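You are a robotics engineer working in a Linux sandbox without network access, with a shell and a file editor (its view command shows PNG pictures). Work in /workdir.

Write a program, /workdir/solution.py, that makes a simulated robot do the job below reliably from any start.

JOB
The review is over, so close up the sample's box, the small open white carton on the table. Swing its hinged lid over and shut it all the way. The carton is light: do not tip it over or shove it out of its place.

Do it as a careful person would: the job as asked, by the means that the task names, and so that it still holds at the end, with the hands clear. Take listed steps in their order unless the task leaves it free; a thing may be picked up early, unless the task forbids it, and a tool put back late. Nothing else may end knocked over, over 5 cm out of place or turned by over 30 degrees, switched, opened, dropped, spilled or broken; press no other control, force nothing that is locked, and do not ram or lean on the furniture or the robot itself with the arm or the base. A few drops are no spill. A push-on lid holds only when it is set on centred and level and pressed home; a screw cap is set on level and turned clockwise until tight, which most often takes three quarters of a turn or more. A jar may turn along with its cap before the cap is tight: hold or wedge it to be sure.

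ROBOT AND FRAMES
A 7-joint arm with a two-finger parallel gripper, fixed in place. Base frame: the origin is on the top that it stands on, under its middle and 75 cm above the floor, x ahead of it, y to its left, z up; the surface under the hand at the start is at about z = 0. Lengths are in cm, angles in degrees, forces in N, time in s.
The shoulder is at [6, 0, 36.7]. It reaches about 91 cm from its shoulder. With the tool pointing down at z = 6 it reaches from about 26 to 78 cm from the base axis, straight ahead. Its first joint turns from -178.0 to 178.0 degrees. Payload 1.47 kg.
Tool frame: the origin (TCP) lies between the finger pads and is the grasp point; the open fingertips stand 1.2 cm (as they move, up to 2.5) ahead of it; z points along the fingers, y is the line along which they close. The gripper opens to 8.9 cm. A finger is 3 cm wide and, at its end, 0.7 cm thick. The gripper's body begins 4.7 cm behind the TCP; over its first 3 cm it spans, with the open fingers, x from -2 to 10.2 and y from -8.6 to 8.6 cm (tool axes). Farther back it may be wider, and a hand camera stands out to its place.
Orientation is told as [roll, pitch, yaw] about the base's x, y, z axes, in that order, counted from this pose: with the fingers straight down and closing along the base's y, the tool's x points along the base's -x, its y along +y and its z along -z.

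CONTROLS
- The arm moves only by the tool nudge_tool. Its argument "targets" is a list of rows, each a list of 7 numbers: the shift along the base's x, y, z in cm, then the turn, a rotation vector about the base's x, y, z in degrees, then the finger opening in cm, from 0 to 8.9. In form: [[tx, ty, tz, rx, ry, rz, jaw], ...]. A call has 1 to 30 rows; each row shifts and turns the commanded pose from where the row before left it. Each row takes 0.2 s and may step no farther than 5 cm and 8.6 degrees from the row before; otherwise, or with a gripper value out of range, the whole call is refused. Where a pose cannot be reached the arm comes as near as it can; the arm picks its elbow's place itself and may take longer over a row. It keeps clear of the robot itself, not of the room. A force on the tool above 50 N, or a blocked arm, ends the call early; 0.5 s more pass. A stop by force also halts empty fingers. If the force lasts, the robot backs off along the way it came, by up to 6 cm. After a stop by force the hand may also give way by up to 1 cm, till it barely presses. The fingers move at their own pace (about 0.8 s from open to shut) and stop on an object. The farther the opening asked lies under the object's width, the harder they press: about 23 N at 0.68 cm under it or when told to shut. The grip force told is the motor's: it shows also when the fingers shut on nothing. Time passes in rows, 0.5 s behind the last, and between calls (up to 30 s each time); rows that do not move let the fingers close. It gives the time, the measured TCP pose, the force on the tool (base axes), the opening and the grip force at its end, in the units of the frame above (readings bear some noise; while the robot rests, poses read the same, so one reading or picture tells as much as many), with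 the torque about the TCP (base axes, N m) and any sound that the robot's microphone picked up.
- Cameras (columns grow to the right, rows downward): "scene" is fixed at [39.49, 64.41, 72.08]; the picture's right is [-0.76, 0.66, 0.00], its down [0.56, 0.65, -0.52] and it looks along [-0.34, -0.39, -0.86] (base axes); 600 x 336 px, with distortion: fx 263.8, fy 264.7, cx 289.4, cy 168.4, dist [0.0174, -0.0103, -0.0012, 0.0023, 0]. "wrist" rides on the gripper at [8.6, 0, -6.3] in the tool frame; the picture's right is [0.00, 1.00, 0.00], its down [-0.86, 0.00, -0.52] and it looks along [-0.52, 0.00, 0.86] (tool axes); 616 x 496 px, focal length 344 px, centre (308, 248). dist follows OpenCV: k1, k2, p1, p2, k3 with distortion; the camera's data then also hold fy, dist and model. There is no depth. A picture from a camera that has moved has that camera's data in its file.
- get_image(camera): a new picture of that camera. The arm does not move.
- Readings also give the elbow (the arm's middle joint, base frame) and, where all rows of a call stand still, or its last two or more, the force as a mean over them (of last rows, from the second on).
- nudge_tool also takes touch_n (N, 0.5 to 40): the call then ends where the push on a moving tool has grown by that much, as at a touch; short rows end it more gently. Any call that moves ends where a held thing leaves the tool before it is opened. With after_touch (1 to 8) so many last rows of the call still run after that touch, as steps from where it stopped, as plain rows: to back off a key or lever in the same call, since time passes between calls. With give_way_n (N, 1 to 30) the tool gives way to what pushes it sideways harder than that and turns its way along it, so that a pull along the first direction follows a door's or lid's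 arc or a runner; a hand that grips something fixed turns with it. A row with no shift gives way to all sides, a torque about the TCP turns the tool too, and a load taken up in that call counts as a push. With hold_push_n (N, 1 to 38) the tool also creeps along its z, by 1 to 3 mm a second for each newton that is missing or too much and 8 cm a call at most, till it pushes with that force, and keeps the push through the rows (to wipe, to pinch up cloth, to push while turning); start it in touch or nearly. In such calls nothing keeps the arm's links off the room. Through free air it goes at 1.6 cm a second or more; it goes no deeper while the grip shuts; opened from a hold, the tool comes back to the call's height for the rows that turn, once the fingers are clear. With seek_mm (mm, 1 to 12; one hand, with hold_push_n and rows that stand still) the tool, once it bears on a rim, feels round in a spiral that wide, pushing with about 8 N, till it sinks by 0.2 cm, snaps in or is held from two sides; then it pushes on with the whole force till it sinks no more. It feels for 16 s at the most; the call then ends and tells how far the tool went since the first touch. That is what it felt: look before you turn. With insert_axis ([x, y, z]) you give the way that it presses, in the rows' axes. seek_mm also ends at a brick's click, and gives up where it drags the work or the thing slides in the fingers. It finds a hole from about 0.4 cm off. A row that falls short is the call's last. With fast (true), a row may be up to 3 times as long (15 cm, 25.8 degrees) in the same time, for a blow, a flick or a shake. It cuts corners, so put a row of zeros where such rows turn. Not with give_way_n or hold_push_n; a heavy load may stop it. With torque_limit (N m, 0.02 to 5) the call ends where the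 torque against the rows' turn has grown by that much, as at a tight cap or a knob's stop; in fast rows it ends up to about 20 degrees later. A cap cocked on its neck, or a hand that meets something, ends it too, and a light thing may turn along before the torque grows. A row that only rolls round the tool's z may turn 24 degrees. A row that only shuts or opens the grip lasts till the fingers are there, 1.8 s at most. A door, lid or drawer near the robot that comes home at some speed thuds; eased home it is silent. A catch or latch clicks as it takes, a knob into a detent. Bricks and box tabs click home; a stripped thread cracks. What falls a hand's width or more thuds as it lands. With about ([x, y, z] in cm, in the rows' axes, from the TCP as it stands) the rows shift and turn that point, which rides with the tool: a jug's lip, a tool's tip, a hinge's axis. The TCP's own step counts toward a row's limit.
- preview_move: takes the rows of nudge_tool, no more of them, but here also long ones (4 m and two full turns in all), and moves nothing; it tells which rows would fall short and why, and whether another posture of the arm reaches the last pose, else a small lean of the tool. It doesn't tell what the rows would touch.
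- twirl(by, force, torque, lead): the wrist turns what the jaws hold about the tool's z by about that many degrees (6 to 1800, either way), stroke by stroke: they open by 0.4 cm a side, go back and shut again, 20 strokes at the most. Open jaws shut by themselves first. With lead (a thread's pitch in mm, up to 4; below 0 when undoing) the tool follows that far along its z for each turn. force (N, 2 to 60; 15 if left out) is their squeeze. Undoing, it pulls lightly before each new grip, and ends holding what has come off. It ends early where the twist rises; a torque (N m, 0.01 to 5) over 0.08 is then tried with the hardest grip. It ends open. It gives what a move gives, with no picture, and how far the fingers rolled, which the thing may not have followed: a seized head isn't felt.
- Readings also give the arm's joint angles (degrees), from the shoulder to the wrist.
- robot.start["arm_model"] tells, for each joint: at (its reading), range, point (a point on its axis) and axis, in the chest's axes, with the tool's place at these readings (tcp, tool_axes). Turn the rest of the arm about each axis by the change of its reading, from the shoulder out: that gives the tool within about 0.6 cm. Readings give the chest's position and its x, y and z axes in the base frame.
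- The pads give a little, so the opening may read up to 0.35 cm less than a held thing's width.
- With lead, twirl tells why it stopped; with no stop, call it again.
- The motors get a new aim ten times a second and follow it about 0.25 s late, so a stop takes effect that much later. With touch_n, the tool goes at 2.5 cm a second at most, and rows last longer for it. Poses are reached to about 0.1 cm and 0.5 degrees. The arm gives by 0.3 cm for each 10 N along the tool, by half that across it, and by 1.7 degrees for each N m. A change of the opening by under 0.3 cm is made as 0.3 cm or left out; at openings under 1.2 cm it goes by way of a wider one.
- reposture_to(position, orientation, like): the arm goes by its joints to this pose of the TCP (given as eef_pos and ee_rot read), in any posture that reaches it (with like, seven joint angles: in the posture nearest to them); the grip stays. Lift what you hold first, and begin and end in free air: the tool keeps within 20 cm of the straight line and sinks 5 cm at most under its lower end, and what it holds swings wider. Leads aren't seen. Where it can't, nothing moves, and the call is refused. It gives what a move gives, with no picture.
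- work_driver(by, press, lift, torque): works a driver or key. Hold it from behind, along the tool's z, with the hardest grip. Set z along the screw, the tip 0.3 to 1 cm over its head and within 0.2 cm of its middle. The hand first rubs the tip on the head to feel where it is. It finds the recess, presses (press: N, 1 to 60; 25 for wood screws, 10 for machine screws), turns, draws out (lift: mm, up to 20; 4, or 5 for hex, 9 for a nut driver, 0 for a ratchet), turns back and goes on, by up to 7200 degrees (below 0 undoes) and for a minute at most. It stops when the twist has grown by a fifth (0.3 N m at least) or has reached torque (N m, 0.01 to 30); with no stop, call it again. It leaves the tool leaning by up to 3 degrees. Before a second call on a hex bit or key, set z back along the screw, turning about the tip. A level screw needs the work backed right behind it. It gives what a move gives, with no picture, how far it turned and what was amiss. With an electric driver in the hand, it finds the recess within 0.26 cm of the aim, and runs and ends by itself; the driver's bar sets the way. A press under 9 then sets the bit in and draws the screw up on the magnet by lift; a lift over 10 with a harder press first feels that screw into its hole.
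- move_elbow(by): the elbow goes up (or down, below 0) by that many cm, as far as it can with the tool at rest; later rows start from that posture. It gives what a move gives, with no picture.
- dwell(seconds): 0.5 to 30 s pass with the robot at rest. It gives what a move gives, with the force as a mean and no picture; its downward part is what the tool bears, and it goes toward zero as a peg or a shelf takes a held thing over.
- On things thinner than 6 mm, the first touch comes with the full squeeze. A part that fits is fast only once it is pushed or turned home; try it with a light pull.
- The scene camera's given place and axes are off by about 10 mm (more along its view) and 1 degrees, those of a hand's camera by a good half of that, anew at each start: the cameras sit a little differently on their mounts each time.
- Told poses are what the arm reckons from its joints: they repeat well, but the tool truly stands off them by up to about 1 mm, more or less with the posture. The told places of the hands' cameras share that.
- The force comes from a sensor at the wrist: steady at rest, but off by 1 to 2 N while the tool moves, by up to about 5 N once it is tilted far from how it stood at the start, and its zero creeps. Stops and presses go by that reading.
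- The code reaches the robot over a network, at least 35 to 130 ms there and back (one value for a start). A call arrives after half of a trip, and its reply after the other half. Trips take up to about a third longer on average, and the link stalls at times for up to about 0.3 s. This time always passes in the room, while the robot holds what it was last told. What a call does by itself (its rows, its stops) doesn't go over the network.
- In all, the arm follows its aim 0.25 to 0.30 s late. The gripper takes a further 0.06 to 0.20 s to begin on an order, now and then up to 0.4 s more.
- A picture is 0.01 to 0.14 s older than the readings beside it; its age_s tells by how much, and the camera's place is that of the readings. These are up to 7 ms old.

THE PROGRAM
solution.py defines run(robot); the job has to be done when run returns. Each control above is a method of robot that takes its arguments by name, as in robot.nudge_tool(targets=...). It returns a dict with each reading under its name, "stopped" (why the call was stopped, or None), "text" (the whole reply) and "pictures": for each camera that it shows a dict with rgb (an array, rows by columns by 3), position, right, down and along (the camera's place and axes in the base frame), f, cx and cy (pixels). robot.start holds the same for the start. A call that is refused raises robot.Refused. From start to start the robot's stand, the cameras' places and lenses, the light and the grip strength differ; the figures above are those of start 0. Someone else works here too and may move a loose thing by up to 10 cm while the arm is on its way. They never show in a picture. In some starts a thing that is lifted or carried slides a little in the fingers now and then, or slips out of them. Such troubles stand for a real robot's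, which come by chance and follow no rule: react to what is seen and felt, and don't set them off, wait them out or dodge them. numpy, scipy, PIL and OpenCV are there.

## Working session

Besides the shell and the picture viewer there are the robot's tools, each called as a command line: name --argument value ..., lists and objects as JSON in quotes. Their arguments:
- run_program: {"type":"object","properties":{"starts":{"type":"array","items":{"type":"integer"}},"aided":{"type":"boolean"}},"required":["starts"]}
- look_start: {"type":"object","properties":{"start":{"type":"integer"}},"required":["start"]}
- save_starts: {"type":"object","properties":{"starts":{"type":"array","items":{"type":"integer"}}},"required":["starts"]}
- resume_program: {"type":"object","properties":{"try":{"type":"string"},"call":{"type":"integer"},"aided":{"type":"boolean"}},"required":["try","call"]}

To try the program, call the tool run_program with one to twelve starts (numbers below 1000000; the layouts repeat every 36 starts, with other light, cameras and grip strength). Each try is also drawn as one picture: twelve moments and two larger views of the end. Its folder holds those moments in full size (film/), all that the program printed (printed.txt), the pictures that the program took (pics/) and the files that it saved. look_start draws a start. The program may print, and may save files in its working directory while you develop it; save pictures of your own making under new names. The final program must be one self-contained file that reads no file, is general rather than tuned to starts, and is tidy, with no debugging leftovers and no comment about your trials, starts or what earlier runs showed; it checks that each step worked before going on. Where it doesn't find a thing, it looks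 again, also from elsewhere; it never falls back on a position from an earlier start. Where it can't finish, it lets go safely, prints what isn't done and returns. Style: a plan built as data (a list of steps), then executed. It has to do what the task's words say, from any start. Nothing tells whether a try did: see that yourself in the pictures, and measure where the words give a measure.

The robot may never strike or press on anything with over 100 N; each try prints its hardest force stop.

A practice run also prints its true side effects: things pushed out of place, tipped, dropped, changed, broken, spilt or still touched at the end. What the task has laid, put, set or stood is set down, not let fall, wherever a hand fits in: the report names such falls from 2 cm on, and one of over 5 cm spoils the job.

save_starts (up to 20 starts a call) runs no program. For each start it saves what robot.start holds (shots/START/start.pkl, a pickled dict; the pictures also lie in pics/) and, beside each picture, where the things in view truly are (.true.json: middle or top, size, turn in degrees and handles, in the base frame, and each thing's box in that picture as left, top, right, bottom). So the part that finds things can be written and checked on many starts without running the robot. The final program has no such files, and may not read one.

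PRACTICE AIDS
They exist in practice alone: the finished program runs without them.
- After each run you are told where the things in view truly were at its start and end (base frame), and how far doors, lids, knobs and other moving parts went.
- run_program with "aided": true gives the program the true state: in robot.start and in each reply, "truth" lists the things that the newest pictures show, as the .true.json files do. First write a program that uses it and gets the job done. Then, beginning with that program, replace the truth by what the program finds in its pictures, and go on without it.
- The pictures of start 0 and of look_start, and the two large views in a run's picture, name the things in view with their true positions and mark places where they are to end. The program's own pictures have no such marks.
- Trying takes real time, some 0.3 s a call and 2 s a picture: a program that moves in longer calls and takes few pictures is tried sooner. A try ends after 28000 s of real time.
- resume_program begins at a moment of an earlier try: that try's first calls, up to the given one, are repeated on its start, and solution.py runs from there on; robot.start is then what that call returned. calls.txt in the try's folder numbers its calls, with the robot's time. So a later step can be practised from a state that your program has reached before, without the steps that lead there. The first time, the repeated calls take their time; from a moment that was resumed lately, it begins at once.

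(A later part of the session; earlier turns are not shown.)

View /tmp/final_checks.png

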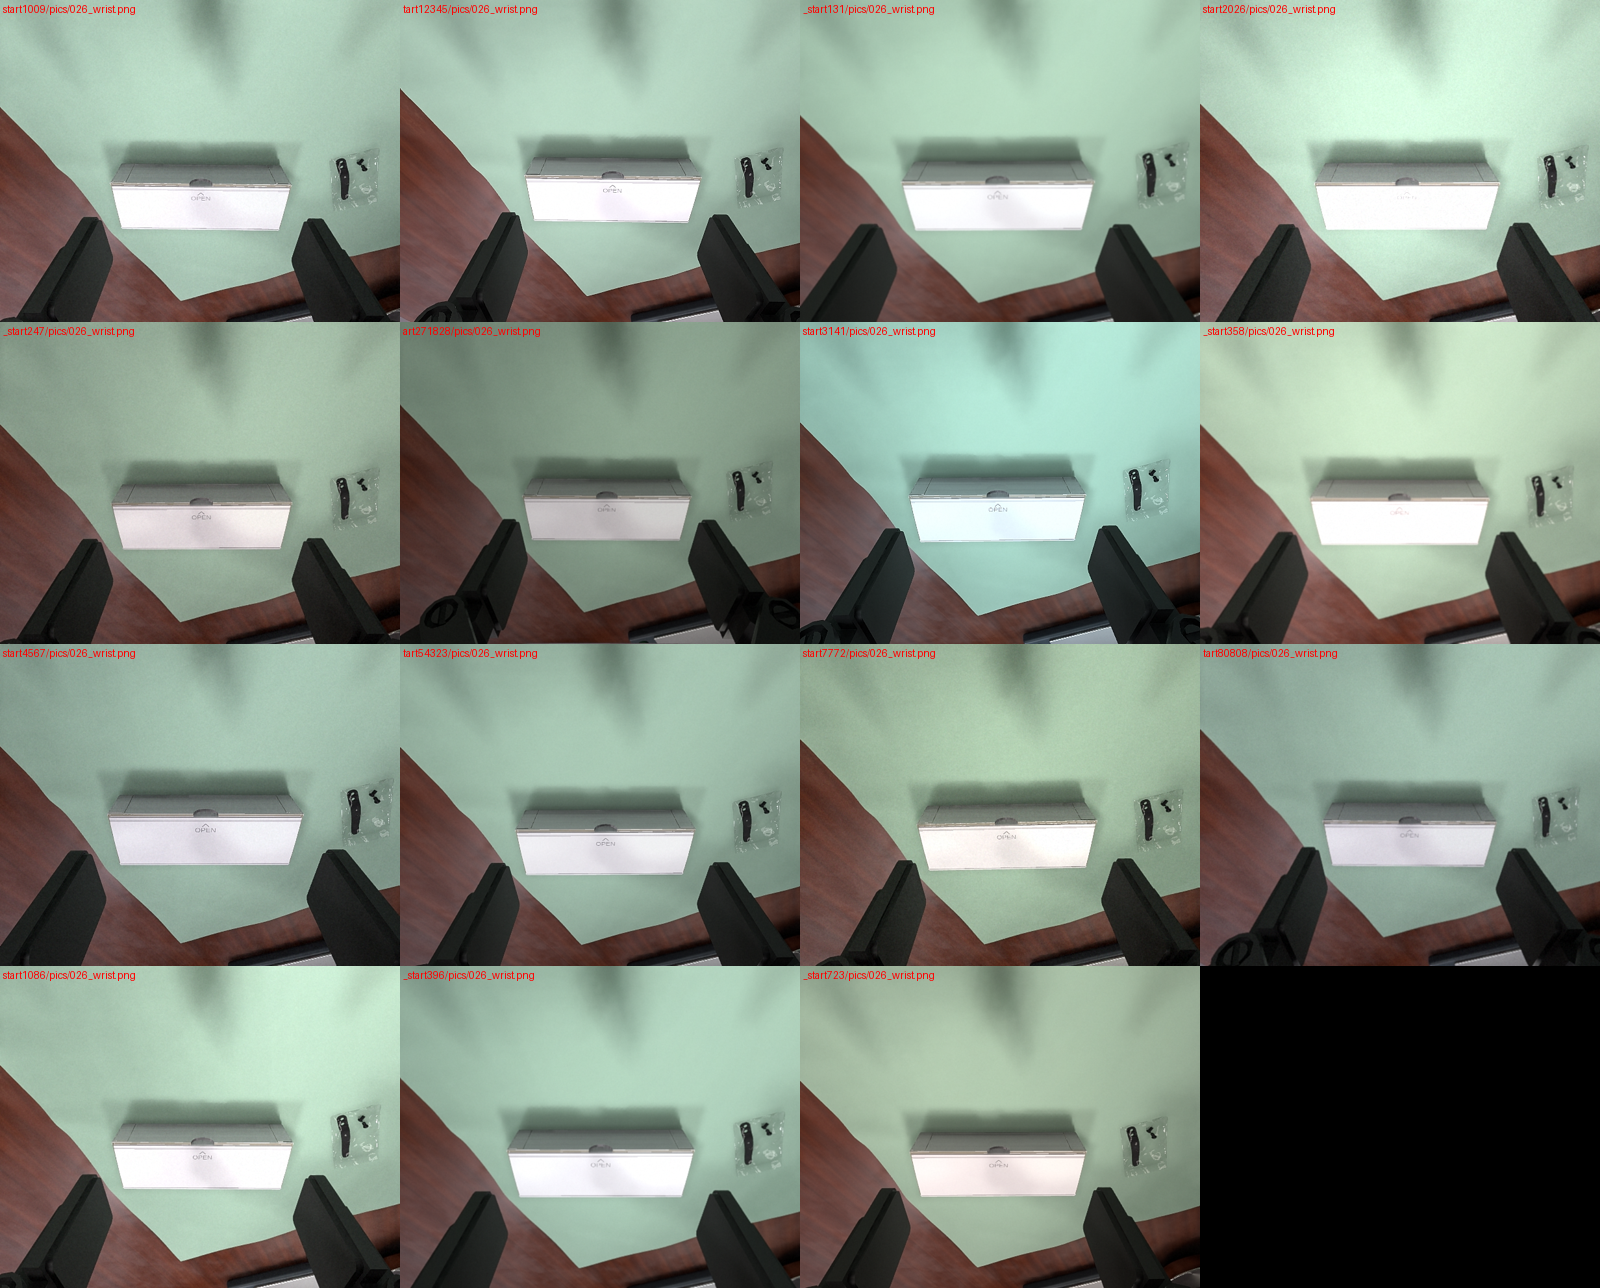

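View /workdir/runs/016_start12345/film.png

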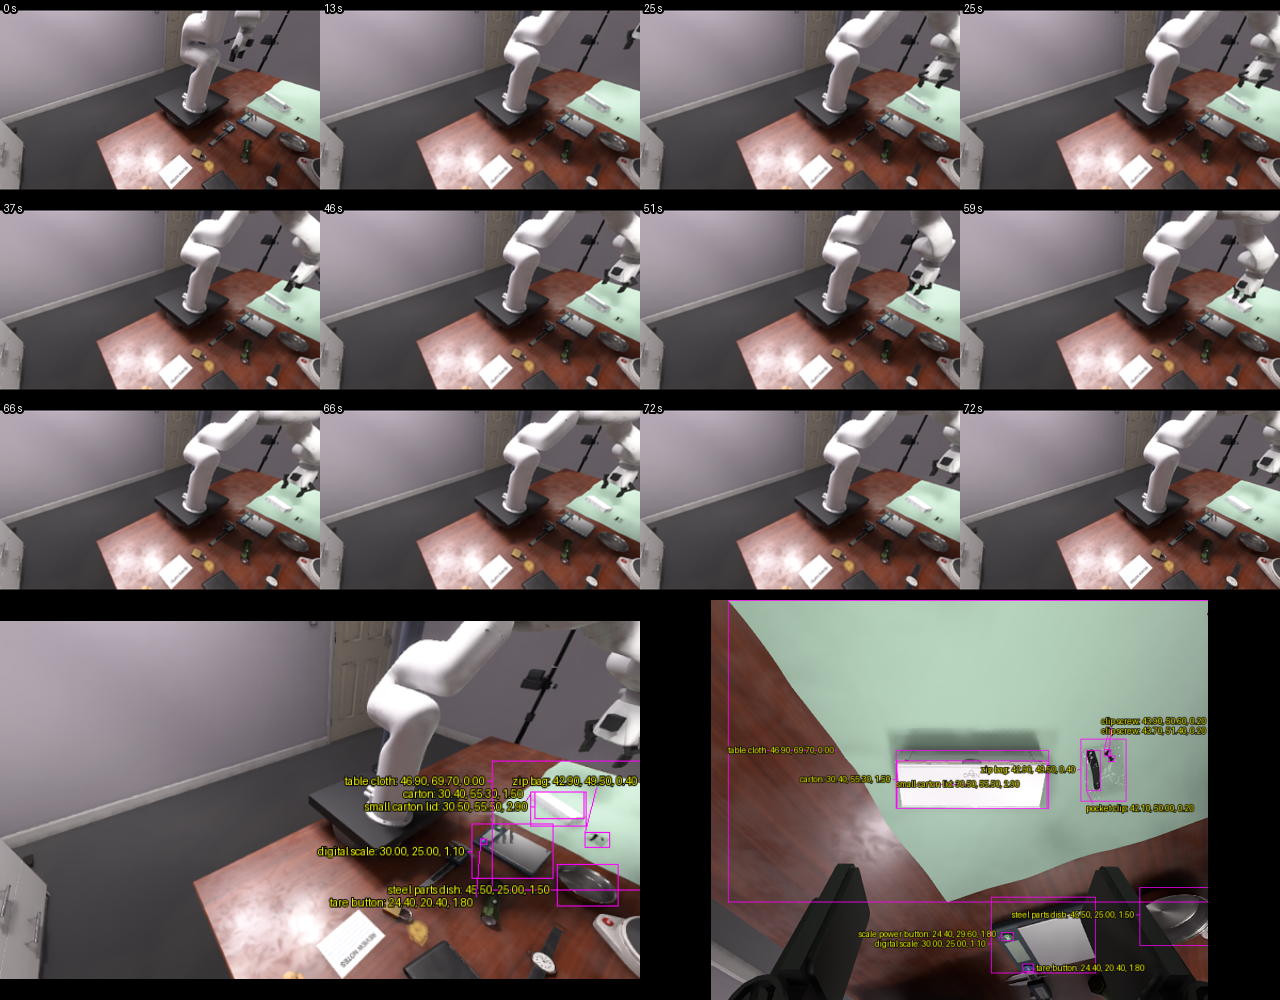

